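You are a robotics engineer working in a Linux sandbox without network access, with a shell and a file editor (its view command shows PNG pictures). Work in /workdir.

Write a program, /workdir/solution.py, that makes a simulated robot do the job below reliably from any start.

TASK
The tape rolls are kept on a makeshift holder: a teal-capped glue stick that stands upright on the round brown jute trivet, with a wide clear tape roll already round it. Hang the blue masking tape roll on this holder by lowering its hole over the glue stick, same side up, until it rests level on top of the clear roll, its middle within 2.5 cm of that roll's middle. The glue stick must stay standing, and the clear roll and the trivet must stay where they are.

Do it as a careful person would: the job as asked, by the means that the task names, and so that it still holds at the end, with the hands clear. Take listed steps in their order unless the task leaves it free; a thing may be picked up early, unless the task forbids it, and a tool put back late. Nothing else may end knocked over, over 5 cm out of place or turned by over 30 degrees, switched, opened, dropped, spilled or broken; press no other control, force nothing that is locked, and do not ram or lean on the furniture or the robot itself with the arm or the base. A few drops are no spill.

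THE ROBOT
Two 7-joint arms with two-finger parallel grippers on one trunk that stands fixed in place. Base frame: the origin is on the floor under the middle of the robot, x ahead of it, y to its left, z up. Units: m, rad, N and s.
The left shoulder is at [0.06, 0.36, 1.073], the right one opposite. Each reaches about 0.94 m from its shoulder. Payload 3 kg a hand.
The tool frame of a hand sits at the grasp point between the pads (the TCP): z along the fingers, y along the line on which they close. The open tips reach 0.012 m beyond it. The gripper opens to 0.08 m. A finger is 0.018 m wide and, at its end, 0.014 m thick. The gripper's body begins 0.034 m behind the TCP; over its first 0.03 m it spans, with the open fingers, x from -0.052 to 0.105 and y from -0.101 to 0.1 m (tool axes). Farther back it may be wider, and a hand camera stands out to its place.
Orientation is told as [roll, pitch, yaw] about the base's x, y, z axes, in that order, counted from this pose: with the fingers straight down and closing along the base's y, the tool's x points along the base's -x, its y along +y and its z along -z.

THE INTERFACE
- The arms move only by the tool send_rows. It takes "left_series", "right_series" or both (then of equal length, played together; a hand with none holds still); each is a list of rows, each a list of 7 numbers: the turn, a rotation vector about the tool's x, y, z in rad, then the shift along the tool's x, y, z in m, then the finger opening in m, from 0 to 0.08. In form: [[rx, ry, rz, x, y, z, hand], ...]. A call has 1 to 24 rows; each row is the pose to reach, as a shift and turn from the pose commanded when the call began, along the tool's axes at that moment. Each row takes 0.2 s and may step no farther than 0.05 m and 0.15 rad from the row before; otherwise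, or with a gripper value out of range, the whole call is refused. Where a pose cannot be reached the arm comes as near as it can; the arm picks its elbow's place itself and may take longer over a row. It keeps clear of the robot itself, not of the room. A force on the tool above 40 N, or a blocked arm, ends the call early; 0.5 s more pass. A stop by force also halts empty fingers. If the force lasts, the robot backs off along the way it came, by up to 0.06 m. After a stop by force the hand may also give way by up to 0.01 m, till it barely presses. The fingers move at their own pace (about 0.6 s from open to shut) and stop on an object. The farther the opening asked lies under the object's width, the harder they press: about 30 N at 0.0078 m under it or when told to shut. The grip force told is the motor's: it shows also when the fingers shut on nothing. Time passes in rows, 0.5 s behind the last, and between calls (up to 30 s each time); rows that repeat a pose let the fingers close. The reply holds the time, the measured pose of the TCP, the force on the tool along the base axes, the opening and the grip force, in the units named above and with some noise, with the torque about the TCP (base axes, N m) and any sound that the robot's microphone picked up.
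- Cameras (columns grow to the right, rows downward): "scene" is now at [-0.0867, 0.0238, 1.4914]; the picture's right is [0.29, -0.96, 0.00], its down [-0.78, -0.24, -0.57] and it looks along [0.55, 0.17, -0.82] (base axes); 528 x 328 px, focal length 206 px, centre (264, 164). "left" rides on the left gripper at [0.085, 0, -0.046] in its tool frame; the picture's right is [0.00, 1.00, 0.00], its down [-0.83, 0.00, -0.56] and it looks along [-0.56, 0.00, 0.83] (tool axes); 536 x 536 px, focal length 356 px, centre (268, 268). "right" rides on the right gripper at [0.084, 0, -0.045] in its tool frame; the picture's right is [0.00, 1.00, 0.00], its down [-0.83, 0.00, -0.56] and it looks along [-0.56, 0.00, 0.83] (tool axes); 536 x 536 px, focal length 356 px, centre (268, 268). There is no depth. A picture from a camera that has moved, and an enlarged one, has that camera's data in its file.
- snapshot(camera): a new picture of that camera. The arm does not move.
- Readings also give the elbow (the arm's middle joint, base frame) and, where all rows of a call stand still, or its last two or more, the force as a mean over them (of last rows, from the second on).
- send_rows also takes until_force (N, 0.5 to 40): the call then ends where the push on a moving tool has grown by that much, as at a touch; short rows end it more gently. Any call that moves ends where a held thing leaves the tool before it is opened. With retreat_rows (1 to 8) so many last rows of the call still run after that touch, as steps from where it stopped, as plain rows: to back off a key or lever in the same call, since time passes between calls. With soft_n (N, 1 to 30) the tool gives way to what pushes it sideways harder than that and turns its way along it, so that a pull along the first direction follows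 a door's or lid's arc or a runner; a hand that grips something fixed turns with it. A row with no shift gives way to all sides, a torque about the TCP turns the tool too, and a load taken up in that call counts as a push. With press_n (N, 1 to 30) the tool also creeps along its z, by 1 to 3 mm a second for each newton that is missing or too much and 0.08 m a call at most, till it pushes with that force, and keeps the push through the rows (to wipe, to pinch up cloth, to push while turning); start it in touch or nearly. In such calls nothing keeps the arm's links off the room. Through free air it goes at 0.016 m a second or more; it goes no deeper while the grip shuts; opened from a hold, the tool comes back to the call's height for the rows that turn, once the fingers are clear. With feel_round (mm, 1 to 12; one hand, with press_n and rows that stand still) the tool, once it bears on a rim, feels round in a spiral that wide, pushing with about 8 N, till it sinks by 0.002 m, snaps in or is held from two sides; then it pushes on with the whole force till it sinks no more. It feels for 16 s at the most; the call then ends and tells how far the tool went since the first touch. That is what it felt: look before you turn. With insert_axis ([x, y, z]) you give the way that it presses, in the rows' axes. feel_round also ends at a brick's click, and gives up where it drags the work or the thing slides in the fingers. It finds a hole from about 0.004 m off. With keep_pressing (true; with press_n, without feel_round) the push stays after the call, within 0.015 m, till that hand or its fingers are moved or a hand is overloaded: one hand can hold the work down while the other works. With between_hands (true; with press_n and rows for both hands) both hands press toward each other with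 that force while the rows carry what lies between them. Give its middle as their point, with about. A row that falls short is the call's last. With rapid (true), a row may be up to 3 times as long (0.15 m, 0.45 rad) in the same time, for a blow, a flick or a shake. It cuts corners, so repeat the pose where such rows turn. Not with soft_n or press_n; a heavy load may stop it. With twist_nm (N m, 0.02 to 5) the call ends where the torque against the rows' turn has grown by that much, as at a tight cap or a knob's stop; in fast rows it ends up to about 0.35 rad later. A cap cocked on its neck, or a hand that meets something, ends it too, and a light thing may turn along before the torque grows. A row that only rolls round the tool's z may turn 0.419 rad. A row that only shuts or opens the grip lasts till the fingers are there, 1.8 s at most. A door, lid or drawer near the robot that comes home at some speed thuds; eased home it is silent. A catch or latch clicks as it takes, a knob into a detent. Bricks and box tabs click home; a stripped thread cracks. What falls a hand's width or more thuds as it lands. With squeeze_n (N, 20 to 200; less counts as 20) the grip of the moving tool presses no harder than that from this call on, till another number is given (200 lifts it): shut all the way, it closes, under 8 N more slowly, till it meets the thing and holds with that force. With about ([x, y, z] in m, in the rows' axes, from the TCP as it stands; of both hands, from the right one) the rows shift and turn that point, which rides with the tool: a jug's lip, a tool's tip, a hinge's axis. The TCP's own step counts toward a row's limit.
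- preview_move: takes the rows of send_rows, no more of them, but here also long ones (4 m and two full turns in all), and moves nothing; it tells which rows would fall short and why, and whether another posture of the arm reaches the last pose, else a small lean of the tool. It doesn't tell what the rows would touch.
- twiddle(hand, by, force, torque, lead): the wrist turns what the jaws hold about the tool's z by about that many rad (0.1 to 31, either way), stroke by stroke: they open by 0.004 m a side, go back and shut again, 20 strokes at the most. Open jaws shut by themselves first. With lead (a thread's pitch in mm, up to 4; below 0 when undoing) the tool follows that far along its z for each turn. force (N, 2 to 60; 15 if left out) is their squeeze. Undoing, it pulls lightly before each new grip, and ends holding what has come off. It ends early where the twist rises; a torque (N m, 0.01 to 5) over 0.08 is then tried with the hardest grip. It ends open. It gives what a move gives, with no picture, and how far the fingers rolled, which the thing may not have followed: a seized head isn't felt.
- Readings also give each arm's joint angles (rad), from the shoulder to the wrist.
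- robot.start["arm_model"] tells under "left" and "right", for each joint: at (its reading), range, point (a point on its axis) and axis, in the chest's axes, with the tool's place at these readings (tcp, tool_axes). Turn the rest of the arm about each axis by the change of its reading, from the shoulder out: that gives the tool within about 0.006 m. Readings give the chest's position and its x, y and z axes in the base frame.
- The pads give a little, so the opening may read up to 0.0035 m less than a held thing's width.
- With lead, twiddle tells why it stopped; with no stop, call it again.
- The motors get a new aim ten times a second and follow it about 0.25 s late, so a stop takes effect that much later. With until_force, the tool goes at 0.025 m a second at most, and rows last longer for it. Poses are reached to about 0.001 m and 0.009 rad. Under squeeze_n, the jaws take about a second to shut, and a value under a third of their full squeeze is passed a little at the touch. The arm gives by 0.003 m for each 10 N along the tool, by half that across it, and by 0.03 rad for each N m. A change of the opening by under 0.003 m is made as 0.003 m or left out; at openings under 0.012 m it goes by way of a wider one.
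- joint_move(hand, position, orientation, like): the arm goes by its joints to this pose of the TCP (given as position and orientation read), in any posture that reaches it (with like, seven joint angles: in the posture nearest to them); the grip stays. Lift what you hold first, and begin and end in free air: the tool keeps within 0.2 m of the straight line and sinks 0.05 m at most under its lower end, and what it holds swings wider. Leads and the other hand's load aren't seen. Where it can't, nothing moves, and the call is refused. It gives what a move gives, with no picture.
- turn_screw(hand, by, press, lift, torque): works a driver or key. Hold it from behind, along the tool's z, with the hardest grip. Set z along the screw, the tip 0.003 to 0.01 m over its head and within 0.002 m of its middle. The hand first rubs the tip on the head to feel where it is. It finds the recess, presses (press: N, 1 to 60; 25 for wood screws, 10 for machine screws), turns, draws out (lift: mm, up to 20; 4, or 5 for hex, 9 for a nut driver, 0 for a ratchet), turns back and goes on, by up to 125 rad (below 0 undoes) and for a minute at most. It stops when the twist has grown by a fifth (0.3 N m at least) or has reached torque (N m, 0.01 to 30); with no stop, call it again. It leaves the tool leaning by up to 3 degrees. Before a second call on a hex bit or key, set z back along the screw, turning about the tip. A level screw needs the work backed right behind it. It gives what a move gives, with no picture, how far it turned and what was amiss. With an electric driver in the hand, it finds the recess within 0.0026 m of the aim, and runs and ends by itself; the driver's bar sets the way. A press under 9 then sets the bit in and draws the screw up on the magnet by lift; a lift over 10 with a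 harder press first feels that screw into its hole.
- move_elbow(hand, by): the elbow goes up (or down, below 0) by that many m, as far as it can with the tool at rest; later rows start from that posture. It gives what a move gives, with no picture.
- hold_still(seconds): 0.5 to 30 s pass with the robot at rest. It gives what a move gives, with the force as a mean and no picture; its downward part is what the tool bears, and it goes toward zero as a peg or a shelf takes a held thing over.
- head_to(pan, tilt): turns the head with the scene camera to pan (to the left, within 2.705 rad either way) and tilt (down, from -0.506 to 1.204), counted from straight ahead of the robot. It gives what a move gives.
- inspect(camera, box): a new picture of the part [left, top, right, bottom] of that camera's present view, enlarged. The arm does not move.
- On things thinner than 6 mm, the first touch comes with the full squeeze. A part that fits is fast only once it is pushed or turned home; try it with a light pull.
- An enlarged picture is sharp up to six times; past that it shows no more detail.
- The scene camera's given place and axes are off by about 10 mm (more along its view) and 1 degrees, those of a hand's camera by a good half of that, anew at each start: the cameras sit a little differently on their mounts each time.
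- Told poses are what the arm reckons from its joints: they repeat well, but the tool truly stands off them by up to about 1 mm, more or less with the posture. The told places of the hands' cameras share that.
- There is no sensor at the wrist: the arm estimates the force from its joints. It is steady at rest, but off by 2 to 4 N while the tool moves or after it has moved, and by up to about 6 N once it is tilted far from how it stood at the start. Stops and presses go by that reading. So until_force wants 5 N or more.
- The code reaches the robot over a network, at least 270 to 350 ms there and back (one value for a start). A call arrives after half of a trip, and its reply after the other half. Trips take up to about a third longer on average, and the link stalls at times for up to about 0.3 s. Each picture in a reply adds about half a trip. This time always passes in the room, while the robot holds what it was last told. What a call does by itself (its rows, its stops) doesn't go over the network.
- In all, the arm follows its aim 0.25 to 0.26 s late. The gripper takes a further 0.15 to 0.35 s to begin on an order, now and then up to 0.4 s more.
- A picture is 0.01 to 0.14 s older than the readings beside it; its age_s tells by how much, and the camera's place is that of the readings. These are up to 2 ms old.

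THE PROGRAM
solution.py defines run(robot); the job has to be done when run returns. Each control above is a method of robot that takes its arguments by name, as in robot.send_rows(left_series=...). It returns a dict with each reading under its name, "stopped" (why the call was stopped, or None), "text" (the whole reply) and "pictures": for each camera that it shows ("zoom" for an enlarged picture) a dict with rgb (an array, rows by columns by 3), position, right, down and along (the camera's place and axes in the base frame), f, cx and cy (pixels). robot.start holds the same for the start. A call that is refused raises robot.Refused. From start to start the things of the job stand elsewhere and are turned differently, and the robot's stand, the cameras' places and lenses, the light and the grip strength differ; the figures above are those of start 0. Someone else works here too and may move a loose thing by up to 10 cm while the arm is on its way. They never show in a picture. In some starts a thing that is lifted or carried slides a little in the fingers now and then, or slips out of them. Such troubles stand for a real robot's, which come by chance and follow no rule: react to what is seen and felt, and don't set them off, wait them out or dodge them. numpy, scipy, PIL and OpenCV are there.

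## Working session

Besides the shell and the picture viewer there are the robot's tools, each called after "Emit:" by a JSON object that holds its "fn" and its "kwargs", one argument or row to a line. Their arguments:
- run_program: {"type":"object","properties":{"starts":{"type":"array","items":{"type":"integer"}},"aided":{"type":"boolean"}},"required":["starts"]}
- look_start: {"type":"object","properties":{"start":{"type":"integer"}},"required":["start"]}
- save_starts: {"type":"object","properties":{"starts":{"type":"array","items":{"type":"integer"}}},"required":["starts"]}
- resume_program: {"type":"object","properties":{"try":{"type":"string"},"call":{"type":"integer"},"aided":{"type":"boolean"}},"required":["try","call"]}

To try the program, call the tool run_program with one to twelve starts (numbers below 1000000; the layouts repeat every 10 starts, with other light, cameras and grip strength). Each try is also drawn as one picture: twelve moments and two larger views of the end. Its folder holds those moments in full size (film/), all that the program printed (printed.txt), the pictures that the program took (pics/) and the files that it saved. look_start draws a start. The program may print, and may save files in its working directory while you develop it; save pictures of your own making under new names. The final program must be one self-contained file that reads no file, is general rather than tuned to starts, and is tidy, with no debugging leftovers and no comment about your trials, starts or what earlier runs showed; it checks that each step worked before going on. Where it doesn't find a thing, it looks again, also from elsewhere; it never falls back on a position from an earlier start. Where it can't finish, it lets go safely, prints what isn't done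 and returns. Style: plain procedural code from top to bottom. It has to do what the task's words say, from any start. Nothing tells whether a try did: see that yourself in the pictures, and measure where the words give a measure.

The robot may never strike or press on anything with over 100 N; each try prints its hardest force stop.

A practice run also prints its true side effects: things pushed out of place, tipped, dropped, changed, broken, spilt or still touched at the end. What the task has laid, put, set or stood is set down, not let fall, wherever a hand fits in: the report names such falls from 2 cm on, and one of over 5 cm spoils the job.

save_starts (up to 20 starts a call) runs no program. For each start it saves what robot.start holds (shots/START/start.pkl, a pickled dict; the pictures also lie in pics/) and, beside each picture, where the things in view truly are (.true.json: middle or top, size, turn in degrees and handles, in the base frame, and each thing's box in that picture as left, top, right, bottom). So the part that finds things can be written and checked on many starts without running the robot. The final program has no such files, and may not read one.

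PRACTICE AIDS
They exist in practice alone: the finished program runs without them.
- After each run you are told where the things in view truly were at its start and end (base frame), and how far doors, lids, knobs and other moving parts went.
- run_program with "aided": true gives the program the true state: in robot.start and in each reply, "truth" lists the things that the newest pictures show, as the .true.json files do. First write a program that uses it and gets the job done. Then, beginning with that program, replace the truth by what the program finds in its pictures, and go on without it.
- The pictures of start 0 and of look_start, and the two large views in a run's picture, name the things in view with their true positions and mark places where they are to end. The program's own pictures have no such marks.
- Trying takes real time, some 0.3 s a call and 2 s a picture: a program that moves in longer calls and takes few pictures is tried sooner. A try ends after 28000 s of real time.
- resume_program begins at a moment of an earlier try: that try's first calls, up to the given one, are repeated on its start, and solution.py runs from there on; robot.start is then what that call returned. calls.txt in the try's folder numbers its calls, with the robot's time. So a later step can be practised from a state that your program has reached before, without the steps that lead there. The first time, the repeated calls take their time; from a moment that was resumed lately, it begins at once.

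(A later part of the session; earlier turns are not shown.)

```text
move right t 33.0 err [-0.0009 -0.0003 -0.001 ] [-0.002 -0.003  0.003] stop None w 0.019 29.1 F [0.4, -1.1, -1.1] q [0.199, 0.981, 0.346, 1.306, -1.114, 0.195, -2.264]
    hover right [0.778, 0.091, 0.897] 0
    hover left [0.779, 0.091, 0.897] 0
corr [ 0.00088261  0.00201886 -0.        ]
move right t 35.1 err [ 0.0005  0.0001 -0.    ] [ 0.    -0.003  0.004] stop None w 0.019 28.7 F [0.0, 0.5, -1.2] q [0.199, 0.991, 0.354, 1.29, -1.108, 0.206, -2.276]
move right t 37.1 err [0.     0.0008 0.0007] [0.007 0.004 0.001] stop None w 0.019 28.9 F [0.6, 0.0, -0.7] q [0.264, 1.084, 0.257, 1.216, -1.171, 0.147, -2.166]
    low right [0.781, 0.094, 0.846] 1
    low left [0.781, 0.094, 0.846] 1
move right t 41.2 err [-0.0006  0.0006  0.0049] [-0.016  0.001 -0.01 ] stop stopped in row 9 (right hand): the force on the tool changed by as much as was asked; the commanded pose now lies on the row's line, as far along as the tool got w 0.019 28.9 F [-0.5, 0.3, 1.7] q [0.269, 1.134, 0.246, 1.183, -1.175, 0.12, -2.159]
   extra ["stopped in row 9 (right hand): the force on the tool changed by as much as was asked; the commanded pose now lies on the row's line, as far along as the tool got"]
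    touch right [0.78, 0.094, 0.825] 0
    touch left [0.78, 0.094, 0.825] 0
open 0.027
    open left [0.781, 0.093, 0.825] 0
move right t 46.8 err [-0.0008  0.0004 -0.0004] [0.    0.004 0.   ] stop None w 0.027 0.1 F [1.0, -0.3, -1.4] q [0.209, 0.99, 0.337, 1.293, -1.114, 0.195, -2.255]
move right t 48.4 err [-0.0005  0.0003  0.    ] [0.005 0.    0.007] stop None w 0.0798 0.1 F [-0.5, 0.5, -2.1] q [0.234, 0.714, 0.304, 1.588, -1.175, 0.18, -2.087]
    end right [0.781, 0.093, 0.825] 0
    end left [0.781, 0.093, 0.825] 0

start 9: the program ran to its end; ended at 49 s after 35 calls; force stops 0; side effects: none; picture: runs/004_start9/film.png
truly, at the start (base frame, m): masking tape middle [0.784, -0.121, 0.772], turned 108.0 degrees; wide tape roll middle [0.73, 0.1, 0.79], turned -90.0 degrees; glue stick cap middle [0.73, 0.1, 0.849], turned -90.0 degrees; glue stick middle [0.73, 0.1, 0.808], turned -90.0 degrees; round jute trivet middle [0.73, 0.1, 0.763], turned -90.0 degrees; white tape liner middle [0.935, -0.293, 0.832], its own corners [[0.941, -0.269, 0.831], [0.899, -0.341, 0.829], [0.918, -0.327, 0.831], [0.977, -0.255, 0.838]], 100% lying open; pen stand with a star middle [0.909, 0.342, 0.802], turned -114.0 degrees; white tape liner middle [0.971, -0.259, 0.835], its own corners [[0.941, -0.222, 0.835], [0.991, -0.301, 0.83], [1.0, -0.296, 0.834], [0.965, -0.235, 0.84]], 100% lying open; white tape liner middle [0.987, -0.218, 0.839], its own corners [[0.986, -0.183, 0.838], [0.97, -0.246, 0.837], [0.992, -0.229, 0.838], [0.992, -0.182, 0.838]], 100% lying open; white tape liner middle [0.988, -0.294, 0.831], its own corners [[0.985, -0.286, 0.831], [0.966, -0.312, 0.831], [1.015, -0.292, 0.832], [1.017, -0.281, 0.83]], 100% lying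 open
truly, at the end (base frame, m): masking tape middle [0.73, 0.092, 0.825], turned 124.0 degrees; wide tape roll middle [0.73, 0.1, 0.79], turned -90.0 degrees; glue stick cap middle [0.73, 0.1, 0.849], turned -90.0 degrees; glue stick middle [0.73, 0.1, 0.808], turned -90.0 degrees; round jute trivet middle [0.73, 0.1, 0.763], turned -90.0 degrees; wood chip middle [0.91, -0.02, 0.838], turned -115.0 degrees; pen stand with a star middle [0.909, 0.342, 0.802], turned -114.0 degrees; green turf mat middle [1.028, 0.013, 0.833], turned -90.0 degrees; striped stick panel middle [1.045, 0.038, 0.93], turned -85.0 degrees; stick house frame middle [1.045, 0.038, 0.915], turned -85.0 degrees; craft stick middle [1.01, -0.114, 0.842], turned -132.0 degrees; square stick pot middle [0.974, 0.238, 0.783], turned -133.0 degrees; braided stick pot middle [1.003, 0.393, 0.887], turned -90.0 degrees; skewer panel middle [1.047, 0.157, 0.84], turned -83.0 degrees; craft stick middle [1.035, -0.088, 0.838], turned -131.0 degrees; craft stick middle [1.002, -0.191, 0.838], turned -81.0 degrees
truly, parts that move: bead box lid turns from 0 (shut) to 150 (open) degrees: -0 at the start, -0 to -0 on the way, -0 at the end
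   over right [0.784, -0.121, 0.772] 0
move right t 19.7 err [-0.0005 -0.0006  0.0002] [ 0.005 -0.001  0.004] stop None w 0.0449 0.0 F [-1.5, -2.3, -1.8] q [0.017, 0.908, 0.164, 1.48, -1.983, 0.058, -1.295]
    pre right [0.784, -0.121, 0.772] 0
move right t 22.7 err [0.0005 0.0009 0.0004] [ 0.005 -0.     0.004] stop None w 0.0449 0.1 F [-0.2, -3.0, -0.9] q [-0.005, 1.005, 0.211, 1.408, -2.11, 0.093, -1.208]
    down right [0.784, -0.121, 0.772] 0
grip 0.0186 35.2
    shut right [0.785, -0.121, 0.773] 0
move right t 27.6 err [-0.0008 -0.0001 -0.0007] [-0.002 -0.    -0.003] stop None w 0.0183 34.9 F [-0.1, -3.9, -4.3] q [0.016, 0.721, 0.147, 1.641, -1.571, 0.031, -1.674]
    lift right [0.784, -0.122, 0.897] 0
    lift left [0.784, -0.122, 0.896] 0
move right t 32.0 err [ 0.0005  0.0004 -0.0003] [0.007 0.004 0.001] stop None w 0.0183 35.1 F [-1.2, -1.1, -4.1] q [0.195, 0.864, 0.328, 1.477, -1.374, 0.148, -1.983]
    hover right [0.732, 0.093, 0.896] 1
    hover left [0.732, 0.093, 0.896] 1
corr [-1.88609179e-03  1.88020427e-05 -0.00000000e+00]
move right t 34.2 err [-0.0002  0.0001 -0.0002] [ 0.    -0.001  0.003] stop None w 0.0183 34.9 F [-1.1, -3.1, -2.4] q [0.187, 0.859, 0.335, 1.489, -1.365, 0.145, -1.995]
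move right t 36.2 err [0.0003 0.0002 0.0004] [ 0.    -0.001  0.003] stop None w 0.0183 35.0 F [-1.0, -3.6, -2.4] q [0.253, 0.956, 0.243, 1.405, -1.487, 0.091, -1.843]
    low right [0.729, 0.093, 0.845] 0
    low left [0.729, 0.092, 0.845] 0
move right t 40.1 err [ 0.0006 -0.      0.0064] [-0.007  0.002 -0.001] stop stopped in row 9 (right hand): the force on the tool changed by as much as was asked; the commanded pose now lies on the row's line, as far along as the tool got w 0.0183 34.9 F [-0.6, -2.2, -0.7] q [0.258, 1.004, 0.236, 1.363, -1.562, 0.08, -1.772]
   extra ["stopped in row 9 (right hand): the force on the tool changed by as much as was asked; the commanded pose now lies on the row's line, as far along as the tool got"]
    touch right [0.73, 0.092, 0.825] 0
    touch left [0.73, 0.092, 0.825] 0
open 0.0264
    open left [0.73, 0.092, 0.825] 0
move right t 45.6 err [-0.0004 -0.0005  0.0002] [0.002 0.    0.   ] stop None w 0.0264 0.0 F [0.2, -2.3, -3.1] q [0.183, 0.864, 0.339, 1.485, -1.379, 0.14, -1.983]
move right t 47.6 err [-0.0006  0.0013 -0.0004] [0.007 0.004 0.004] stop None w 0.0795 0.0 F [-1.7, -2.3, -2.7] q [0.208, 0.616, 0.333, 1.73, -1.428, 0.148, -1.838]
    end right [0.73, 0.092, 0.825] 0
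    end left [0.73, 0.092, 0.825] 0

start 10: the program ran to its end; ended at 50 s after 39 calls; force stops 0; side effects: none; picture: runs/004_start10/film.png
truly, at the start (base frame, m): masking tape middle [0.762, -0.107, 0.772], turned 154.0 degrees; wide tape roll middle [0.78, 0.1, 0.79], turned -90.0 degrees; glue stick cap middle [0.78, 0.1, 0.849], turned -90.0 degrees; glue stick middle [0.78, 0.1, 0.808], turned -90.0 degrees; round jute trivet middle [0.78, 0.1, 0.763], turned -90.0 degrees; white tape liner middle [0.985, -0.293, 0.832], its own corners [[0.991, -0.269, 0.831], [0.949, -0.341, 0.829], [0.968, -0.327, 0.831], [1.027, -0.255, 0.838]], 100% lying open
truly, at the end (base frame, m): masking tape middle [0.78, 0.092, 0.825], turned 158.0 degrees; wide tape roll middle [0.78, 0.1, 0.79], turned -90.0 degrees; glue stick cap middle [0.78, 0.1, 0.849], turned -90.0 degrees; glue stick middle [0.78, 0.1, 0.808], turned -90.0 degrees; round jute trivet middle [0.78, 0.1, 0.763], turned -90.0 degrees; wood chip middle [0.96, -0.02, 0.838], turned -115.0 degrees; pen stand with a star middle [0.959, 0.342, 0.802], turned -114.0 degrees; green turf mat middle [1.078, 0.013, 0.833], turned -90.0 degrees; striped stick panel middle [1.095, 0.038, 0.93], turned -85.0 degrees; stick house frame middle [1.095, 0.038, 0.915], turned -85.0 degrees; craft stick middle [1.06, -0.114, 0.842], turned -132.0 degrees; square stick pot middle [1.024, 0.238, 0.783], turned -133.0 degrees; braided stick pot middle [1.053, 0.393, 0.887], turned -90.0 degrees; skewer panel middle [1.097, 0.157, 0.84], turned -83.0 degrees; craft stick middle [1.085, -0.088, 0.838], turned -131.0 degrees; craft stick middle [1.052, -0.191, 0.838], turned -81.0 degrees
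0.094, -1.506]
    over right [0.762, -0.033, 0.772] 0
move right t 22.7 err [ 0.0008  0.001  -0.0002] [ 0.003 -0.     0.004] stop None w 0.045 0.1 F [0.6, 0.6, 2.2] q [0.131, 0.942, 0.175, 1.438, -1.874, 0.061, -1.414]
    pre right [0.762, -0.033, 0.772] 0
move right t 25.6 err [0.0002 0.0005 0.0006] [-0.007  0.006 -0.003] stop None w 0.045 0.0 F [1.4, 0.0, 2.6] q [0.108, 1.038, 0.216, 1.361, -2.047, 0.084, -1.276]
    down right [0.762, -0.033, 0.772] 0
grip 0.0166 31.5
    shut right [0.762, -0.033, 0.773] 0
move right t 30.9 err [-0.0007 -0.0008 -0.0007] [-0.002  0.004  0.   ] stop None w 0.0166 31.8 F [2.6, -1.1, -0.7] q [0.11, 0.752, 0.183, 1.606, -1.506, 0.051, -1.759]
    lift right [0.762, -0.034, 0.896] 0
    lift left [0.762, -0.034, 0.896] 0
move right t 34.1 err [ 0.0008  0.0005 -0.0006] [ 0.005 -0.001  0.002] stop None w 0.0166 32.1 F [1.6, 0.1, 2.0] q [0.161, 1.002, 0.412, 1.286, -1.204, 0.236, -2.222]
    hover right [0.781, 0.093, 0.896] 1
    hover left [0.781, 0.093, 0.896] 1
corr [-1.11739269e-03  1.88597667e-05 -0.00000000e+00]
move right t 36.2 err [-0.0003  0.0005  0.0005] [ 0.005 -0.001 -0.   ] stop None w 0.0166 32.2 F [2.2, 0.3, 1.0] q [0.161, 0.993, 0.408, 1.297, -1.208, 0.234, -2.211]
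move right t 38.2 err [-0.0002 -0.0001 -0.0001] [-0.009 -0.003  0.001] stop None w 0.0166 31.7 F [0.7, -0.6, 1.6] q [0.201, 1.094, 0.346, 1.225, -1.253, 0.171, -2.155]
    low right [0.779, 0.092, 0.845] 0
    low left [0.779, 0.092, 0.845] 0
move right t 41.7 err [0.0001 0.0003 0.0065] [-0.002  0.006 -0.003] stop stopped in row 9 (right hand): the force on the tool changed by as much as was asked; the commanded pose now lies on the row's line, as far along as the tool got w 0.0166 31.8 F [2.1, 1.3, 2.7] q [0.234, 1.131, 0.297, 1.187, -1.286, 0.148, -2.093]
   extra ["stopped in row 9 (right hand): the force on the tool changed by as much as was asked; the commanded pose now lies on the row's line, as far along as the tool got"]
    touch right [0.78, 0.093, 0.826] 0
    touch left [0.78, 0.093, 0.826] 0
open 0.0246
    open left [0.78, 0.092, 0.825] 0
move right t 46.9 err [-0.0002 -0.0002  0.0002] [0.002 0.    0.001] stop None w 0.0246 0.1 F [1.2, -1.9, 2.3] q [0.171, 0.993, 0.389, 1.297, -1.201, 0.216, -2.204]
move right t 48.8 err [ 0.0002  0.     -0.0004] [-0.003 -0.003 -0.004] stop None w 0.0797 0.1 F [1.4, 0.1, 2.3] q [0.185, 0.728, 0.367, 1.58, -1.257, 0.206, -2.033]
    end right [0.78, 0.092, 0.825] 0
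    end left [0.78, 0.092, 0.825] 0

start 11: the program ran to its end; ended at 50 s after 35 calls; force stops 0; side effects: none; picture: runs/004_start11/film.png
truly, at the start (base frame, m): masking tape middle [0.882, -0.151, 0.772], turned 151.0 degrees; wide tape roll middle [0.83, 0.05, 0.79], turned -90.0 degrees; glue stick cap middle [0.83, 0.05, 0.849], turned -90.0 degrees; glue stick middle [0.83, 0.05, 0.808], turned -90.0 degrees; round jute trivet middle [0.83, 0.05, 0.763], turned -90.0 degrees
truly, at the end (base frame, m): masking tape middle [0.83, 0.044, 0.825], turned 166.0 degrees; wide tape roll middle [0.83, 0.05, 0.79], turned -90.0 degrees; glue stick cap middle [0.83, 0.05, 0.849], turned -90.0 degrees; glue stick middle [0.83, 0.05, 0.808], turned -90.0 degrees; round jute trivet middle [0.83, 0.05, 0.763], turned -90.0 degrees; wood chip middle [1.01, -0.07, 0.838], turned -115.0 degrees; pen stand with a star middle [1.009, 0.292, 0.802], turned -114.0 degrees; green turf mat middle [1.128, -0.037, 0.833], turned -90.0 degrees; striped stick panel middle [1.145, -0.012, 0.93], turned -86.0 degrees; stick house frame middle [1.145, -0.012, 0.915], turned -86.0 degrees; square stick pot middle [1.074, 0.188, 0.783], turned -133.0 degrees; braided stick pot middle [1.104, 0.343, 0.887], turned -90.0 degrees; craft stick middle [1.11, -0.164, 0.842], turned -132.0 degrees; skewer panel middle [1.147, 0.107, 0.84], turned -83.0 degrees; craft stick middle [1.135, -0.138, 0.838], turned -131.0 degrees; craft stick middle [1.102, -0.241, 0.838], turned -81.0 degrees
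.892, 0.166, 1.429, -1.197, 0.108, -2.026]
    over right [0.882, -0.151, 0.772] 0
move right t 21.2 err [ 0.0003 -0.0009 -0.0003] [ 0.    -0.    -0.002] stop None w 0.045 0.1 F [0.4, 0.7, 1.1] q [-0.002, 1.136, 0.168, 1.187, -1.164, 0.089, -2.114]
    pre right [0.882, -0.151, 0.772] 0
move right t 24.3 err [0.0001 0.0014 0.001 ] [ 0.     0.002 -0.002] stop None w 0.045 0.1 F [-0.4, 0.2, 2.0] q [0.03, 1.236, 0.126, 1.098, -1.176, 0.063, -2.075]
    down right [0.882, -0.151, 0.772] 0
grip 0.0192 39.4
    shut right [0.882, -0.151, 0.773] 0
move right t 29.4 err [-0.0002 -0.0002 -0.0006] [0.007 0.002 0.   ] stop None w 0.0192 39.3 F [0.2, 0.3, -1.1] q [-0.072, 0.96, 0.279, 1.321, -1.091, 0.173, -2.232]
    lift right [0.881, -0.152, 0.895] 1
    lift left [0.881, -0.152, 0.895] 1
move right t 33.5 err [-0.0006  0.0004  0.0006] [ 0.004 -0.001  0.003] stop None w 0.0192 38.8 F [1.3, -1.1, -0.1] q [0.126, 1.047, 0.384, 1.201, -1.073, 0.246, -2.337]
    hover right [0.828, 0.042, 0.896] 1
    hover left [0.828, 0.042, 0.896] 1
corr [ 0.00133036  0.00105006 -0.        ]
move right t 35.7 err [-0.0005 -0.0005 -0.0011] [ 0.    -0.001  0.001] stop None w 0.0192 39.3 F [0.1, -0.2, -1.0] q [0.124, 1.058, 0.389, 1.19, -1.07, 0.248, -2.347]
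move right t 37.8 err [0.0003 0.0008 0.0009] [ 0.002 -0.001  0.003] stop None w 0.0192 39.0 F [0.5, 0.3, -0.5] q [0.166, 1.161, 0.332, 1.11, -1.098, 0.201, -2.304]
    low right [0.83, 0.044, 0.845] 1
    low left [0.83, 0.044, 0.845] 1
move right t 41.6 err [0.0004 0.0006 0.0069] [-0.015  0.002 -0.008] stop stopped in row 9 (right hand): the force on the tool changed by as much as was asked; the commanded pose now lies on the row's line, as far along as the tool got w 0.0192 39.1 F [-0.6, 0.0, 1.2] q [0.175, 1.208, 0.318, 1.075, -1.101, 0.175, -2.293]
   extra ["stopped in row 9 (right hand): the force on the tool changed by as much as was asked; the commanded pose now lies on the row's line, as far along as the tool got"]
    touch right [0.83, 0.044, 0.826] 0
    touch left [0.83, 0.044, 0.826] 0
open 0.0272
    open left [0.83, 0.044, 0.825] 0
move right t 47.0 err [-0.0007 -0.0008  0.    ] [0. 0. 0.] stop None w 0.0272 0.1 F [1.3, 0.6, -0.6] q [0.127, 1.058, 0.384, 1.19, -1.059, 0.241, -2.351]
move right t 49.0 err [ 0.0003 -0.0005 -0.0005] [-0.002  0.007 -0.001] stop None w 0.08 0.1 F [0.4, -0.3, -0.1] q [0.157, 0.77, 0.318, 1.51, -1.148, 0.194, -2.128]
    end right [0.83, 0.044, 0.825] 0
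    end left [0.83, 0.044, 0.825] 0

start 12: the program ran to its end; ended at 49 s after 35 calls; force stops 0; side effects: none; picture: runs/004_start12/film.png
truly, at the start (base frame, m): masking tape middle [0.802, -0.114, 0.772], turned 129.0 degrees; wide tape roll middle [0.78, 0.1, 0.79], turned -90.0 degrees; glue stick cap middle [0.78, 0.1, 0.849], turned -90.0 degrees; glue stick middle [0.78, 0.1, 0.808], turned -90.0 degrees; round jute trivet middle [0.78, 0.1, 0.763], turned -90.0 degrees; white tape liner middle [0.985, -0.293, 0.832], its own corners [[0.991, -0.269, 0.831], [0.949, -0.342, 0.829], [0.968, -0.327, 0.831], [1.027, -0.255, 0.838]], 100% lying open; white tape liner middle [1.021, -0.26, 0.835], its own corners [[0.991, -0.222, 0.835], [1.041, -0.301, 0.83], [1.05, -0.296, 0.834], [1.015, -0.235, 0.84]], 100% lying open
truly, at the end (base frame, m): masking tape middle [0.78, 0.093, 0.825], turned 144.0 degrees; wide tape roll middle [0.78, 0.1, 0.79], turned -90.0 degrees; glue stick cap middle [0.78, 0.1, 0.849], turned -90.0 degrees; glue stick middle [0.78, 0.1, 0.808], turned -90.0 degrees; round jute trivet middle [0.78, 0.1, 0.763], turned -90.0 degrees; wood chip middle [0.96, -0.02, 0.838], turned -115.0 degrees; pen stand with a star middle [0.959, 0.342, 0.802], turned -114.0 degrees; green turf mat middle [1.078, 0.013, 0.833], turned -90.0 degrees; striped stick panel middle [1.095, 0.038, 0.93], turned -86.0 degrees; stick house frame middle [1.095, 0.038, 0.915], turned -86.0 degrees; craft stick middle [1.06, -0.114, 0.842], turned -132.0 degrees; square stick pot middle [1.024, 0.238, 0.783], turned -133.0 degrees; braided stick pot middle [1.054, 0.393, 0.887], turned -90.0 degrees; skewer panel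 middle [1.097, 0.157, 0.84], turned -83.0 degrees; craft stick middle [1.085, -0.088, 0.838], turned -131.0 degrees; craft stick middle [1.052, -0.191, 0.838], turned -81.0 degrees
truly, parts that move: bead box lid turns from 0 (shut) to 150 (open) degrees: -0 at the start, -0 to -0 on the way, -0 at the end
086, 1.644, -1.651, 0.038, -1.529]
    over right [0.802, -0.114, 0.772] 0
move right t 19.9 err [ 0.      0.0002 -0.0001] [ 0.002 -0.     0.003] stop None w 0.045 0.1 F [1.7, -0.5, 2.1] q [0.072, 0.955, 0.096, 1.408, -1.792, 0.017, -1.443]
    pre right [0.802, -0.114, 0.772] 0
move right t 22.9 err [ 0.0002 -0.0012  0.0002] [ 0.002 -0.     0.001] stop None w 0.045 0.0 F [0.3, -0.2, 2.9] q [0.059, 1.051, 0.122, 1.323, -1.944, 0.037, -1.314]
    down right [0.802, -0.114, 0.772] 0
grip 0.0194 42.8
    shut right [0.802, -0.115, 0.773] 0
move right t 28.1 err [ 0.     -0.0003 -0.0005] [0.005 0.001 0.005] stop None w 0.0194 43.0 F [-0.2, 0.3, 1.4] q [0.014, 0.77, 0.169, 1.587, -1.415, 0.052, -1.845]
    lift right [0.801, -0.115, 0.897] 0
    lift left [0.801, -0.115, 0.897] 0
move right t 32.2 err [0.0002 0.0006 0.001 ] [-0.005  0.005 -0.003] stop None w 0.0194 43.5 F [-1.1, -0.3, 2.0] q [0.161, 0.998, 0.408, 1.29, -1.201, 0.222, -2.218]
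    hover right [0.779, 0.093, 0.899] 0
    hover left [0.779, 0.092, 0.899] 0
corr [ 0.00088261  0.00101886 -0.        ]
move right t 34.4 err [-0.0002 -0.0007 -0.0005] [-0.005 -0.005 -0.003] stop None w 0.0194 43.3 F [-1.2, 0.8, 2.3] q [0.154, 1.004, 0.422, 1.29, -1.187, 0.234, -2.243]
move right t 36.5 err [-0.0001  0.0005 -0.0001] [0.002 0.004 0.004] stop None w 0.0194 43.0 F [0.2, 0.7, 2.0] q [0.213, 1.1, 0.333, 1.211, -1.253, 0.173, -2.149]
    low right [0.78, 0.093, 0.846] 0
    low left [0.78, 0.093, 0.846] 0
move right t 40.3 err [-0.0004 -0.0001  0.0056] [-0.002  0.002  0.001] stop stopped in row 9 (right hand): the force on the tool changed by as much as was asked; the commanded pose now lies on the row's line, as far along as the tool got w 0.0194 43.4 F [0.5, 1.3, 4.5] q [0.23, 1.141, 0.305, 1.176, -1.269, 0.152, -2.122]
   extra ["stopped in row 9 (right hand): the force on the tool changed by as much as was asked; the commanded pose now lies on the row's line, as far along as the tool got"]
    touch right [0.78, 0.093, 0.826] 0
    touch left [0.78, 0.093, 0.826] 0
open 0.0274
    open left [0.78, 0.093, 0.825] 0
move right t 46.1 err [ 0.0003 -0.0007 -0.0004] [-0.001 -0.002 -0.001] stop None w 0.0274 0.0 F [0.5, 1.0, 2.0] q [0.171, 1.002, 0.396, 1.285, -1.189, 0.227, -2.232]
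move right t 48.0 err [ 0.0008 -0.0002  0.0003] [-0.011  0.    -0.008] stop None w 0.08 0.2 F [0.0, 0.5, 2.1] q [0.182, 0.73, 0.37, 1.578, -1.246, 0.208, -2.051]
    end right [0.78, 0.093, 0.825] 0
    end left [0.78, 0.093, 0.825] 0
```

```bash
cd /workdir; for s in 2 7; do grep -n -B6 -A1 'lost' runs/004_start$s/printed.txt | cut -c1-210; done; python3 - <<'EOF'
import pickle
for s in (3,10):
    L=pickle.load(open(f'runs/004_start{s}/log.pkl','rb'))
    for e in L[:6]:
        t=e[4]; t=t['things'] if isinstance(t,dict) else t
        print(s,e[0],[x['centre'] for x in t if x['name']=='masking tape'],e[3]['right_position'])
L=pickle.load(open('runs/004_start2/log.pkl','rb'))
print([k for k in L[8][3]])
EOF
```

```text
16-    shut right [0.803, -0.115, 0.773] 0
17-move right t 27.9 err [-0.0003 -0.0005 -0.0568] [0.003 0.004 0.003] stop stopped in row 4 (right hand): the held thing left the tool; the commanded pose is now the measured one w 0.0 26.3 F [1.6, 1.9, 0.2] q
18-   extra ['stopped in row 4 (right hand): the held thing left the tool; the commanded pose is now the measured one']
19-    lift right [0.801, -0.116, 0.772] 0
20-    lift left [0.801, -0.116, 0.772] 0
21-move right t 31.2 err [-0.0003 -0.0004 -0.0004] [ 0.     0.006 -0.001] stop None w 0.0795 0.1 F [-0.6, 2.9, 0.0] q [0.246, 0.511, 0.194, 1.826, -1.48, 0.234, -1.566]
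22:    lost right [0.801, -0.116, 0.772] 0
23-move right t 33.6 err [-0.      0.0006  0.0004] [-0.007 -0.003 -0.001] stop None w 0.0446 0.0 F [1.1, 2.0, 2.0] q [0.124, 0.723, 0.077, 1.641, -1.672, 0.031, -1.503]
--
30-    shut right [0.801, -0.116, 0.773] 0
31-move right t 43.9 err [-0.0008 -0.0001 -0.0118] [-0.007  0.004 -0.006] stop stopped in row 7 (right hand): the held thing left the tool; the commanded pose is now the measured one w 0.0 19.6 F [1.0, 1.2, -0.
32-   extra ['stopped in row 7 (right hand): the held thing left the tool; the commanded pose is now the measured one']
33-    lift right [0.808, -0.133, 0.773] 0
34-    lift left [0.808, -0.133, 0.772] 0
35-move right t 47.0 err [ 0.0003 -0.0009 -0.0002] [-0.005 -0.002 -0.006] stop None w 0.0795 0.0 F [2.5, 0.6, 0.3] q [0.251, 0.51, 0.187, 1.827, -1.454, 0.232, -1.583]
36:    lost right [0.808, -0.133, 0.772] 0
37-move right t 49.5 err [0.0005 0.0007 0.0009] [ 0.005 -0.001  0.013] stop None w 0.0446 0.0 F [1.1, 0.3, 1.2] q [0.117, 0.726, 0.056, 1.635, -1.651, 0.024, -1.524]
16-    shut right [0.78, -0.127, 0.773] 0
17-move right t 28.1 err [-0.0002 -0.0002 -0.0597] [-0.01  -0.003 -0.005] stop stopped in row 4 (right hand): the held thing left the tool; the commanded pose is now the measured one w 0.0 26.8 F [-0.8, -0.1, -
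18-   extra ['stopped in row 4 (right hand): the held thing left the tool; the commanded pose is now the measured one']
19-    lift right [0.781, -0.127, 0.772] 0
20-    lift left [0.781, -0.127, 0.772] 0
21-move right t 31.4 err [ 0.0003 -0.0008 -0.0002] [-0.002 -0.003 -0.002] stop None w 0.08 0.1 F [-0.2, 0.5, -0.9] q [0.175, 0.433, 0.284, 1.943, -1.581, 0.267, -1.456]
22:    lost right [0.781, -0.127, 0.772] 0
23-move right t 34.1 err [-0.0001  0.0001  0.0001] [0.001 0.004 0.005] stop None w 0.0449 0.1 F [-0.6, 0.2, -0.6] q [0.038, 0.675, 0.175, 1.707, -1.892, 0.08, -1.328]
--
30-    shut right [0.781, -0.127, 0.773] 0
31-move right t 44.6 err [-0.0004  0.0001 -0.0001] [-0.003 -0.001 -0.002] stop stopped in row 7 (right hand): the held thing left the tool; the commanded pose is now the measured one w 0.0 27.7 F [-1.5, 0.8, 0.
32-   extra ['heard: thud', 'stopped in row 7 (right hand): the held thing left the tool; the commanded pose is now the measured one']
33-    lift right [0.789, -0.131, 0.772] 0
34-    lift left [0.789, -0.131, 0.772] 0
35-move right t 47.9 err [-0.0007 -0.0001 -0.0004] [-0.004 -0.003 -0.005] stop None w 0.0795 0.0 F [-0.4, 0.6, 0.4] q [0.215, 0.428, 0.243, 1.944, -1.569, 0.257, -1.452]
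36:    lost right [0.789, -0.131, 0.772] 0
37-move right t 50.3 err [0.0012 0.0001 0.0011] [-0.002  0.004  0.008] stop None w 0.0447 0.1 F [-0.9, 1.4, 0.6] q [0.066, 0.691, 0.127, 1.677, -1.838, 0.051, -1.368]
3 obs [[0.769, -0.158, 0.772]] [0.6351, -0.2861, 0.9613]
3 v1 [[0.769, -0.158, 0.772]] [0.6504, -0.0542, 0.9995]
3 v2 [[0.769, -0.158, 0.772]] [0.6992, -0.1332, 1.0002]
3 v3 [[0.769, -0.158, 0.772]] [0.6631, -0.0791, 0.9602]
3 over [[0.769, -0.158, 0.772]] [0.7397, -0.1792, 0.8896]
3 pre [[0.707, -0.143, 0.772]] [0.7732, -0.2045, 0.8205]
10 obs [[0.762, -0.107, 0.772]] [0.6072, -0.2157, 1.0094]
10 v1 [[0.762, -0.107, 0.772]] [0.6705, -0.0028, 0.9998]
10 v2 [[0.762, -0.107, 0.772]] [0.7213, -0.0832, 0.9998]
10 v3 [[0.762, -0.107, 0.772]] [0.6859, -0.0323, 0.9607]
10 over [[0.762, -0.107, 0.772]] [0.735, -0.1305, 0.8896]
10 pre [[0.762, -0.033, 0.772]] [0.7688, -0.1526, 0.8192]
['stopped', 'text', 'time', 'left_position', 'left_orientation', 'left_ft_force', 'left_torque', 'left_gripper_width', 'left_grasp_force', 'left_joint angles', 'left_elbow', 'right_position', 'right_orientation', 'right_ft_force', 'right_torque', 'right_gripper_width', 'right_grasp_force', 'right_joint angles', 'right_elbow', "right joints allow a turn about the tool's z of", 'chest position', 'chest axes', 'head pan, tilt', 'stopped in row 4 (right hand)']
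```

```bash
cd /workdir; cat > dev/data.py <<'EOF'
import pickle,glob,numpy as np
def load(run):
    return pickle.load(open(run+'/log.pkl','rb'))
def truth(e):
    t=e[4]; t=t['things'] if isinstance(t,dict) else t
    return {x['name']:x for x in t}
RUNS=['/workdir/runs/003_start0']+[f'/workdir/runs/004_start{s}' for s in range(1,13)]
def proj(p,X):
    d=np.asarray(X)-p['position']; z=d@p['along']
    return np.stack([p['cx']+p['f']*(d@p['right'])/z,p['cy']+p['f']*(d@p['down'])/z],-1)
EOF
cd dev; python3 - <<'EOF'
from data import *; import cv2
rows=[]
for run in RUNS[1:11]:
    L=load(run); ims=[]
    for e in L[:4]:
        if e[0] in('v1','v3'):
            c=proj(e[2],truth(e)['wide tape roll']['centre'])
            ims.append(cv2.resize(cv2.getRectSubPix(e[2]['rgb'],(170,170),tuple(map(float,c))),(300,300),interpolation=cv2.INTER_CUBIC))
    rows.append(np.vstack(ims))
cv2.imwrite('/tmp/z.png',np.vstack([np.hstack(rows[:5]),np.hstack(rows[5:])])[:,:,::-1])
EOF
```

```text
(no output)
```

View /tmp/z.png

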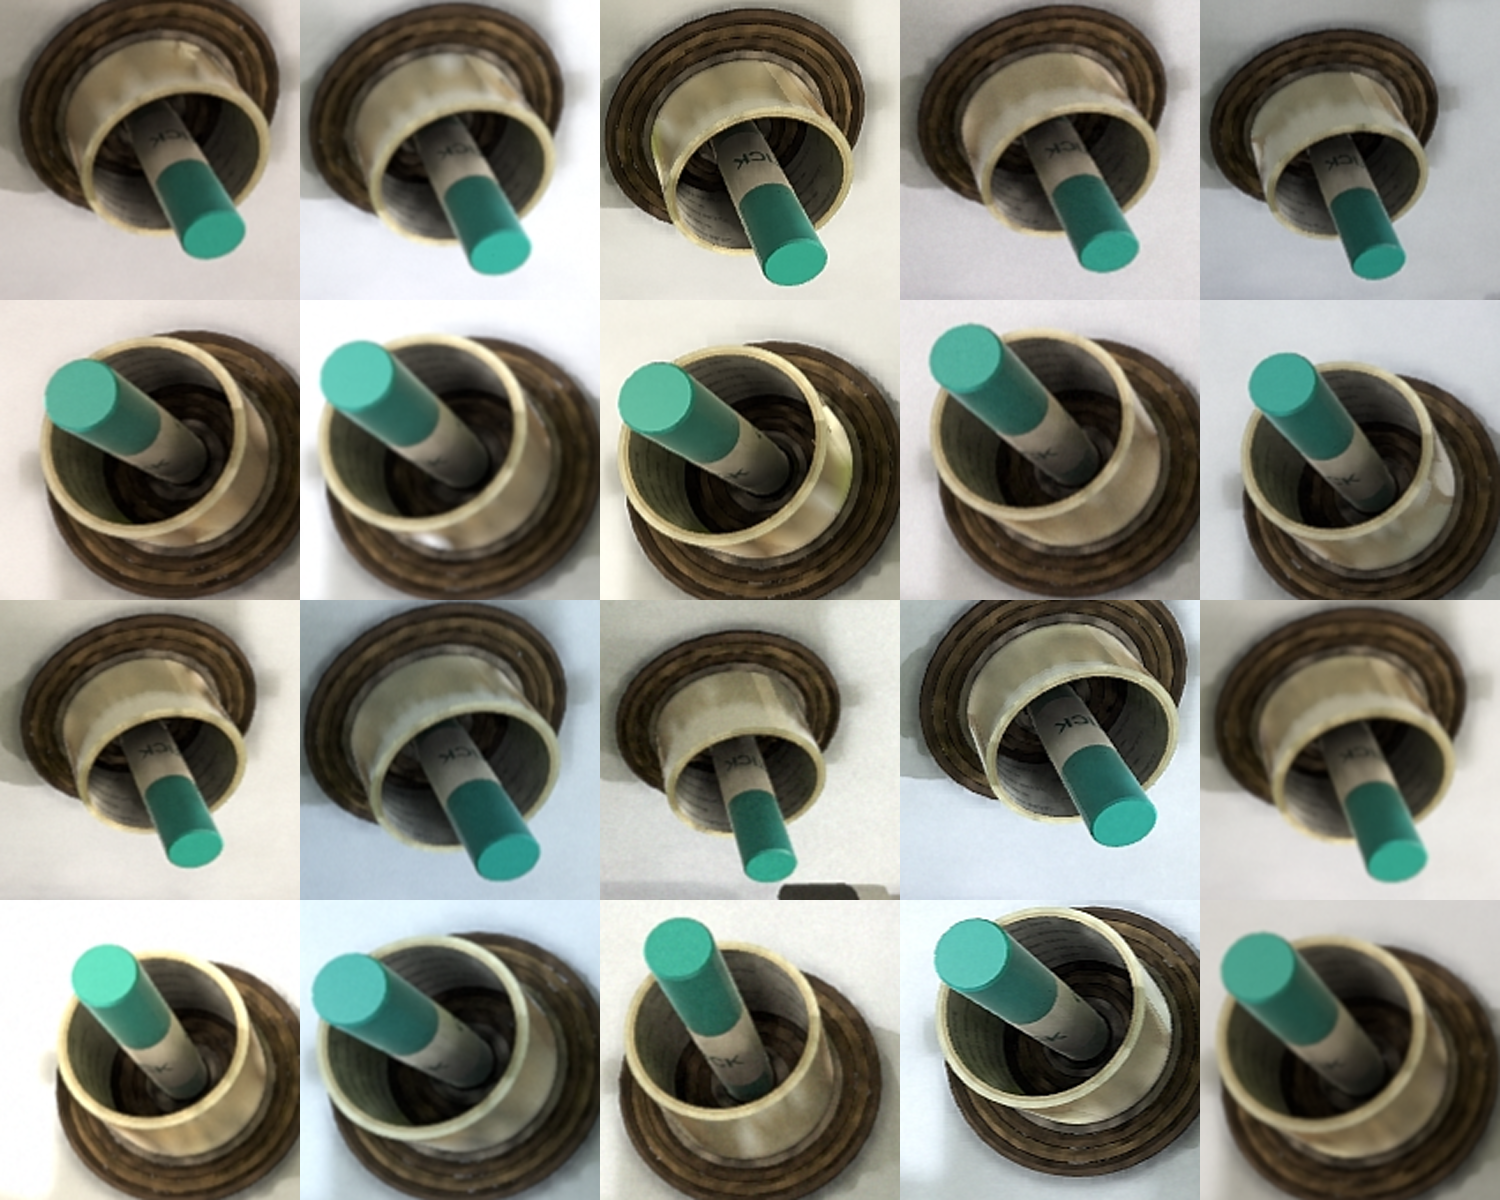

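```bash
cd /workdir/dev; python3 - <<'EOF'
from data import *; import cv2, json
def white(rgb):
    px=rgb[::4,::4].reshape(-1,3).astype(float)
    ok=(px.max(1)<250)&(px.min(1)>0.7*px.max(1))&(px.min(1)>90)
    w=np.median(px[ok],0); return w/w.mean()
S={}
def add(k,p,X,w):
    uv=proj(p,X); im=cv2.blur(p['rgb'],(3,3)).astype(float)
    for u,v in np.atleast_2d(uv):
        if 2<u<im.shape[1]-3 and 2<v<im.shape[0]-3:
            c=im[int(v),int(u)]/w+12; S.setdefault(k,[]).append(np.r_[np.log(c[2]/c[0]),np.log(c[2]/c[1]),np.log(c[1]/c[0]),c.mean()-12])
th=np.linspace(0,6.28,12)
for run in RUNS:
    for e in load(run)[:5]:
        p=e[2]; T=truth(e); w=white(p['rgb'])
        if 'masking tape' in T:
            c=np.array(T['masking tape']['centre']); d=p['position']-c; d[2]=0; d/=np.linalg.norm(d)
            if e[0] in('v2','v3'): add('bluetop',p,c+np.c_[.048*np.cos(th),.048*np.sin(th),th*0+.0125],w)
            if e[0] in('obs','v1'): add('blueside',p,c+.056*d,w)
            add('sheet',p,c+np.c_[.075*np.cos(th),.075*np.sin(th),th*0-.012],w) if e[0]=='v2' else 0
        if 'glue stick cap' in T and e[0]!='over':
            c=np.array(T['glue stick cap']['centre']); d=p['position']-c; d[2]=0; d/=np.linalg.norm(d)
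            add('captop',p,c+[0,0,.015],w) if e[0]!='obs' else 0; add('capside',p,c+.012*d,w)
for k,v in S.items():
    v=np.array(v); print(k,len(v)); print(np.round(np.percentile(v,[0,5,50,95,100],axis=0).T,2))
EOF
```

```text
blueside 26
[[ 6.0000e-02  2.1000e-01  7.8000e-01  8.7000e-01  1.0000e+00]
 [-9.0000e-02  4.0000e-02  4.5000e-01  5.2000e-01  5.8000e-01]
 [ 2.0000e-02  9.0000e-02  3.3000e-01  4.1000e-01  9.0000e-01]
 [ 3.8550e+01  3.9820e+01  6.8500e+01  1.0412e+02  1.0877e+02]]
capside 52
[[ 4.0000e-02  4.1000e-01  6.3000e-01  8.3000e-01  1.0400e+00]
 [-1.3000e-01 -1.3000e-01 -9.0000e-02 -5.0000e-02  4.0000e-02]
 [ 1.0000e-01  5.3000e-01  7.1000e-01  9.3000e-01  9.9000e-01]
 [ 4.4270e+01  5.2540e+01  6.9570e+01  1.1537e+02  1.3872e+02]]
captop 39
[[ 3.0000e-02  4.0000e-02  5.5000e-01  9.3000e-01  9.4000e-01]
 [-1.0000e-01 -9.0000e-02 -7.0000e-02  5.0000e-02  9.0000e-02]
 [-0.0000e+00  1.0000e-02  6.2000e-01  1.0100e+00  1.0200e+00]
 [ 9.9360e+01  1.1117e+02  1.4720e+02  2.4162e+02  2.5407e+02]]
bluetop 312
[[-3.9000e-01 -4.0000e-02  7.0000e-01  9.1000e-01  9.7000e-01]
 [-2.7000e-01 -6.0000e-02  4.1000e-01  4.8000e-01  5.0000e-01]
 [-1.5000e-01  0.0000e+00  3.0000e-01  4.3000e-01  4.7000e-01]
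 [ 4.5790e+01  7.8290e+01  9.5370e+01  1.3388e+02  1.9347e+02]]
sheet 143
[[-7.0000e-02 -2.0000e-02  5.0000e-02  9.0000e-02  3.4000e-01]
 [-9.0000e-02 -4.0000e-02  4.0000e-02  7.0000e-02  2.1000e-01]
 [-2.0000e-02 -0.0000e+00  1.0000e-02  3.0000e-02  1.3000e-01]
 [ 7.6960e+01  1.0315e+02  1.6572e+02  1.9373e+02  2.3994e+02]]
```

```bash
cd /workdir/dev; cat > vis.py <<'EOF'
import cv2
import numpy as np
from scipy.ndimage import map_coordinates
from scipy.optimize import least_squares
from scipy.spatial.transform import Rotation

UP = np.array([0.0, 0.0, 1.0])
ROLL_RADIUS, ROLL_CORE, ROLL_BORE, ROLL_HEIGHT = 0.056, 0.0405, 0.038, 0.025
CAP_RADIUS, CAP_HEIGHT, STICK_TOP = 0.0125, 0.031, 0.104
CLEAR_RADIUS, CLEAR_BORE, CLEAR_TOP = 0.042, 0.038, 0.053
TRIVET_RADIUS, TRIVET_EDGE = 0.066, 0.003

def unit(v):
    return v / np.linalg.norm(v, axis=-1, keepdims=True)

def make_view(picture, camera, mount):
    rgb = picture["rgb"].astype(np.float32)
    some = rgb[::4, ::4].reshape(-1, 3)
    pale = some[(some.min(1) > np.maximum(90, 0.7 * some.max(1))) & (some.max(1) < 250)]
    white = np.median(pale, axis=0) if len(pale) > 200 else np.ones(3, np.float32)
    return {"camera": camera, "mount": mount, "rgb": cv2.GaussianBlur(rgb * white.mean() / white, (0, 0), 0.8),
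            "origin": np.array(picture["position"], float), "f": picture["f"],
            "centre": np.array([picture["cx"], picture["cy"]]) - 0.5,
            "axes": np.column_stack([picture["right"], picture["down"], picture["along"]])}

def camera_pose(view):
    return (view["origin"] + view["axes"] @ view["mount"][:3],
            view["axes"] @ Rotation.from_rotvec(view["mount"][3:]).as_matrix())

def project(view, points):
    origin, axes = camera_pose(view)
    local = (points - origin) @ axes
    return view["centre"] + view["f"] * local[..., :2] / np.maximum(local[..., 2:], 1e-3)

def rays(view, pixels):
    origin, axes = camera_pose(view)
    return origin, np.c_[(pixels - view["centre"]) / view["f"], np.ones(len(pixels))] @ axes.T

def sharpest(view, pixels, normals, reach, rising=False):
    """Moves each pixel along its normal to the strongest edge; also gives the edge's strength."""
    steps = np.arange(-reach, reach + 0.01, 0.25)
    spots = pixels[:, None] + steps[:, None] * normals[:, None]
    colours = np.stack([map_coordinates(view["rgb"][..., c], [spots[..., 1], spots[..., 0]], order=1, cval=np.nan)
                        for c in range(3)], axis=-1)
    change = np.nan_to_num(colours[:, 4:] - colours[:, :-4])
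    strength = np.maximum(change.mean(-1), 0) if rising else np.linalg.norm(change, axis=-1)
    peak = strength.max(1, keepdims=True)
    near = np.abs(steps[2:-2] - steps[2:-2][strength.argmax(1), None]) <= 1.5
    weight = np.maximum(strength - 0.7 * peak, 0) * near + 1e-9
    return pixels + normals * (weight @ steps[2:-2] / weight.sum(1))[:, None], peak[:, 0]

def outlines(view, colour):
    red, green, blue = np.log(view["rgb"] + 12).transpose(2, 0, 1)
    if colour == "blue":
        mask = (blue - red > 0.33) & (blue - green > 0.2)
    else:
        mask = (green - red > 0.25) & (blue - green > -0.25) & (blue - green < 0.1)
    mask = cv2.morphologyEx(mask.astype(np.uint8), cv2.MORPH_OPEN, np.ones((3, 3), np.uint8))
    count, labels, stats, _ = cv2.connectedComponentsWithStats(cv2.dilate(mask, np.ones((7, 7), np.uint8)))
    dy, dx = np.gradient(cv2.GaussianBlur(mask.astype(np.float32), (0, 0), 1.5))
    found = []
    for label in 1 + np.argsort(-stats[1:, cv2.CC_STAT_AREA])[:4]:
        patch = mask * (labels == label)
        if patch.sum() < 120:
            continue
        edge = np.vstack(cv2.findContours(patch, cv2.RETR_LIST, cv2.CHAIN_APPROX_NONE)[0])[:, 0]
        edge = edge[(edge > 4).all(1) & (edge < np.array(mask.shape[::-1]) - 5).all(1)]
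        edge = edge[::1 + len(edge) // 300]
        if len(edge) >= 30:
            normals = -unit(np.c_[dx[edge[:, 1], edge[:, 0]], dy[edge[:, 1], edge[:, 0]]] + 1e-9)
            found.append(sharpest(view, edge + 0.5 * normals, normals, 3)[0])
    return found

def cylinder_miss(view, pixels, top, normal, radius, height):
    """How far, in pixels, each pixel lies outside the outline of a cylinder that hangs from the point top."""
    origin, ray = rays(view, pixels)
    sink = np.minimum(ray @ normal, -1e-3)
    flat = ray - np.outer(ray @ normal, normal)
    above = (origin - top) @ normal
    aside = origin - top - above * normal
    depth = np.clip(-(flat @ aside) / ((flat ** 2).sum(1) + 1e-12), -above / sink, -(above + height) / sink)
    spoke = aside + depth[:, None] * flat
    slant = np.hypot(sink, (unit(spoke) * ray).sum(1))
    return (np.linalg.norm(spoke, axis=1) - radius) * -sink / slant * view["f"] / np.maximum(depth, 0.02)

def miss(view, thing, pixels, top, normal=UP):
    if thing == "roll":
        outer = cylinder_miss(view, pixels, top, normal, ROLL_RADIUS, ROLL_HEIGHT)
        inner = cylinder_miss(view, pixels, top, normal, ROLL_CORE, 0)
        return np.where(np.abs(outer) < np.abs(inner), outer, inner)
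    radius, height = {"cap": (CAP_RADIUS, CAP_HEIGHT), "rim": (CLEAR_BORE, 0), "trivet": (TRIVET_RADIUS, 0)}[thing]
    return cylinder_miss(view, pixels, top, normal, radius, height)

def soften(errors, scale):
    return np.sign(errors) * np.sqrt(np.log1p((errors / scale) ** 2))

def solve(errors, start, scales=(0.7,)):
    for scale in scales:
        start = least_squares(errors, start, args=(scale,), x_scale=0.01, max_nfev=40, ftol=1e-5).x
    return start

def circle_edge(view, centre, radius, wander):
    turn = np.linspace(0, 2 * np.pi, 120, endpoint=False)
    spokes = np.c_[np.cos(turn), np.sin(turn), 0 * turn]
    shifts = np.mgrid[-wander:wander + 1e-6:0.001, -wander:wander + 1e-6:0.001, 0:1].reshape(3, -1).T
    grey = view["rgb"].mean(-1)
    inner, outer = (map_coordinates(grey, project(view, centre + shifts[:, None] + r * spokes).T[::-1], order=1, cval=np.nan)
                    for r in (radius - 0.0015, radius + 0.0015))
    centre = centre + shifts[np.nan_to_num(np.clip(outer - inner, 0, 50)).sum(0).argmax()]
    ring = project(view, centre + radius * spokes)
    along = unit(np.roll(ring, -1, 0) - np.roll(ring, 1, 0))
    normals = np.c_[along[:, 1], -along[:, 0]]
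    normals *= np.sign((normals * (ring - ring.mean(0))).sum(1, keepdims=True))
    pixels, strength = sharpest(view, ring, normals, 4, rising=True)
    return pixels[strength > 10]
EOF
cat > t1.py <<'EOF'
from data import *; import vis; from vis import *
import sys,time
out=[]
for run in RUNS:
    L=load(run); obs=[]
    T=truth(L[1]); B=np.array(T['masking tape']['centre']); B[2]=.785; H=np.array(T['wide tape roll']['centre']); H[2]=.76
    tops={'roll':B,'cap':H+UP*STICK_TOP,'rim':H+UP*CLEAR_TOP,'trivet':H+UP*TRIVET_EDGE}
    for e in L[:4]:
        v=make_view(e[2],e[1],np.zeros(6))
        for th,col in(('roll','blue'),('cap','teal')):
            c=outlines(v,col); px=min(c,key=lambda p:np.linalg.norm(p.mean(0)-project(v,tops[th]))); obs.append((v,th,px))
        cap=solve(lambda x,s:soften(miss(v,'cap',px,x),s),tops['cap'],(5,.7))
        obs.append((v,'rim',circle_edge(v,cap-UP*(STICK_TOP-CLEAR_TOP),CLEAR_BORE,.012)))
        obs.append((v,'trivet',circle_edge(v,cap-UP*(STICK_TOP-TRIVET_EDGE),TRIVET_RADIUS,.012)))
    names=list(tops)
    def err(x,s):
        m={'right':x[:6],'left':x[6:12]}
        vis.ROLL_RADIUS,vis.ROLL_CORE,vis.ROLL_HEIGHT,vis.CAP_RADIUS,vis.CAP_HEIGHT,vis.CLEAR_BORE,vis.TRIVET_RADIUS=x[12:19]
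        tp={k:t+UP*x[19+i] for i,(k,t) in enumerate(tops.items())}
        return np.concatenate([soften(miss(dict(v,mount=m[v['camera']]),th,px,tp[th]),s) for v,th,px in obs]+[x[19:20]*1e4])
    x=solve(err,np.r_[np.zeros(12),.056,.0405,.025,.0125,.031,.038,.066,0,0,0,0],(8,2,.7))
    m={'right':x[:6],'left':x[6:12]}; tp={k:t+UP*x[19+i] for i,(k,t) in enumerate(tops.items())}
    inl=[np.mean(np.abs(miss(dict(v,mount=m[v['camera']]),th,px,tp[th]))<1) for v,th,px in obs]
    print(run[-7:],np.round(x[:3]*1e3,1),np.round(np.degrees(x[3:6]),2),np.round(x[6:9]*1e3,1),np.round(x[12:]*1e3,1),np.round(np.reshape(inl,(4,4)).min(0),2))
    out.append(x)
    pickle.dump(x,open(run+'/mount.pkl','wb'))
print(np.round(np.mean(out,0)[12:]*1e3,2),np.round(np.std(out,0)[12:]*1e3,2)); print(np.std(out,0)[:12])
EOF
time python3 -W ignore -c "
import numpy as np; np.set_printoptions(linewidth=220,suppress=True); exec(open('t1.py').read())"
```

```text
_start0 [  2.3  -1.2 -15.5] [-0.11  0.19  0.55] [  0.5  -8.2 -12.1] [55.8 41.1 24.8 12.3 36.1 37.4 66.5 -0.  -1.9 -0.6 -0.8] [0.87 0.81 0.75 0.85]
_start1 [-1.1  2.6 -3. ] [-0.02 -0.89  0.54] [ -1.1  -3.5 -13. ] [55.8 41.5 26.1 12.4 35.7 37.2 66.3 -1.2 -1.7 -0.5 -0.8] [0.65 0.34 0.55 0.5 ]
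_start2 [2.2 3.  0.4] [ 0.59 -0.09  0.09] [ 9.1 10.7 -0.4] [56.  41.4 24.3 12.  36.2 37.1 66.2  0.4  0.9  2.3  2.1] [0.85 0.7  0.7  0.66]
_start3 [ 3.5 -3.6  0.2] [ 0.15 -0.28 -0.52] [  5.4  -2.6 -11.6] [55.9 41.1 24.2 12.4 36.  37.3 66.4 -0.1 -1.4 -0.2 -0.3] [0.8  0.85 0.83 0.81]
_start4 [ 0.2  2.2 -1.5] [-0.02 -0.39 -0.21] [-0.9  7.6 14. ] [56.1 41.3 24.7 12.3 36.  37.2 66.3  0.3  0.2  1.8  1.5] [0.95 0.83 0.89 0.86]
_start5 [ -0.9  -9.2 -13.5] [-0.51  0.51 -0.23] [ 2.4 -1.6 -0.3] [55.9 41.2 25.1 12.3 36.  37.3 66.4 -0.4 -1.6 -0.4 -0.9] [0.92 0.82 0.65 0.73]
_start6 [ -4.2  -1.5 -12.7] [-0.16 -0.09  0.02] [ 6.2 -3.9 -2.2] [55.8 41.2 24.7 12.3 35.8 37.2 66.3 -0.1 -2.  -0.4 -0.8] [0.89 0.8  0.9  0.85]
_start7 [-3.3 -2.8  0.8] [-0.25  0.74 -0.44] [ 2.6 -0.8 -6.2] [57.1 41.1 19.1 12.5 35.6 37.3 66.4  0.9 -0.1  1.3  0.9] [0.17 0.76 0.85 0.64]
_start8 [ 6.8 -2.3 -4.8] [ 0.08 -0.02 -0.15] [ 1.2 -1.6 -6.5] [56.2 41.3 24.3 12.2 36.2 37.3 66.4  0.5  1.2  2.5  2. ] [0.88 0.8  0.8  0.82]
_start9 [-3.7  7.2  0.6] [-0.88 -0.54 -0.26] [-3.5 -0.  -8.2] [56.1 41.2 24.3 12.4 36.  37.3 66.3  0.1 -0.7  0.7  0.7] [0.88 0.83 0.9  0.82]
start10 [ 3.2 -2.7  9. ] [-0.15 -0.36 -0.16] [ 2.9 -3.7 -0.2] [55.7 41.3 25.1 12.3 35.9 37.1 66.3 -0.5 -3.3 -2.  -2.6] [0.68 0.64 0.75 0.77]
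start11 [-1.   0.4 -8.9] [-0.45  0.28  0.35] [2.8 2.4 1.8] [55.9 41.1 23.  12.1 36.6 37.3 66.3  1.  -0.2  0.7  0.7] [0.64 0.62 0.53 0.65]
start12 [-2.7  2.3  6.3] [-0.02  0.39 -0.14] [-3.2  0.6  2.7] [56.  41.3 23.2 12.3 35.5 37.  66.   1.1  0.9  2.6  2.7] [0.28 0.41 0.42 0.25]
[56.02 41.24 24.06 12.29 35.97 37.23 66.32  0.15 -0.75  0.61  0.33] [0.34 0.13 1.62 0.13 0.29 0.1  0.11 0.63 1.31 1.38 1.47]
[0.00318064 0.00388965 0.00722923 0.00592346 0.00767086 0.00571091 0.00350812 0.0047862  0.00719965 0.00594842 0.00684803 0.0066428 ]
real	0m15.984s
user	0m27.570s
sys	0m0.256s
```

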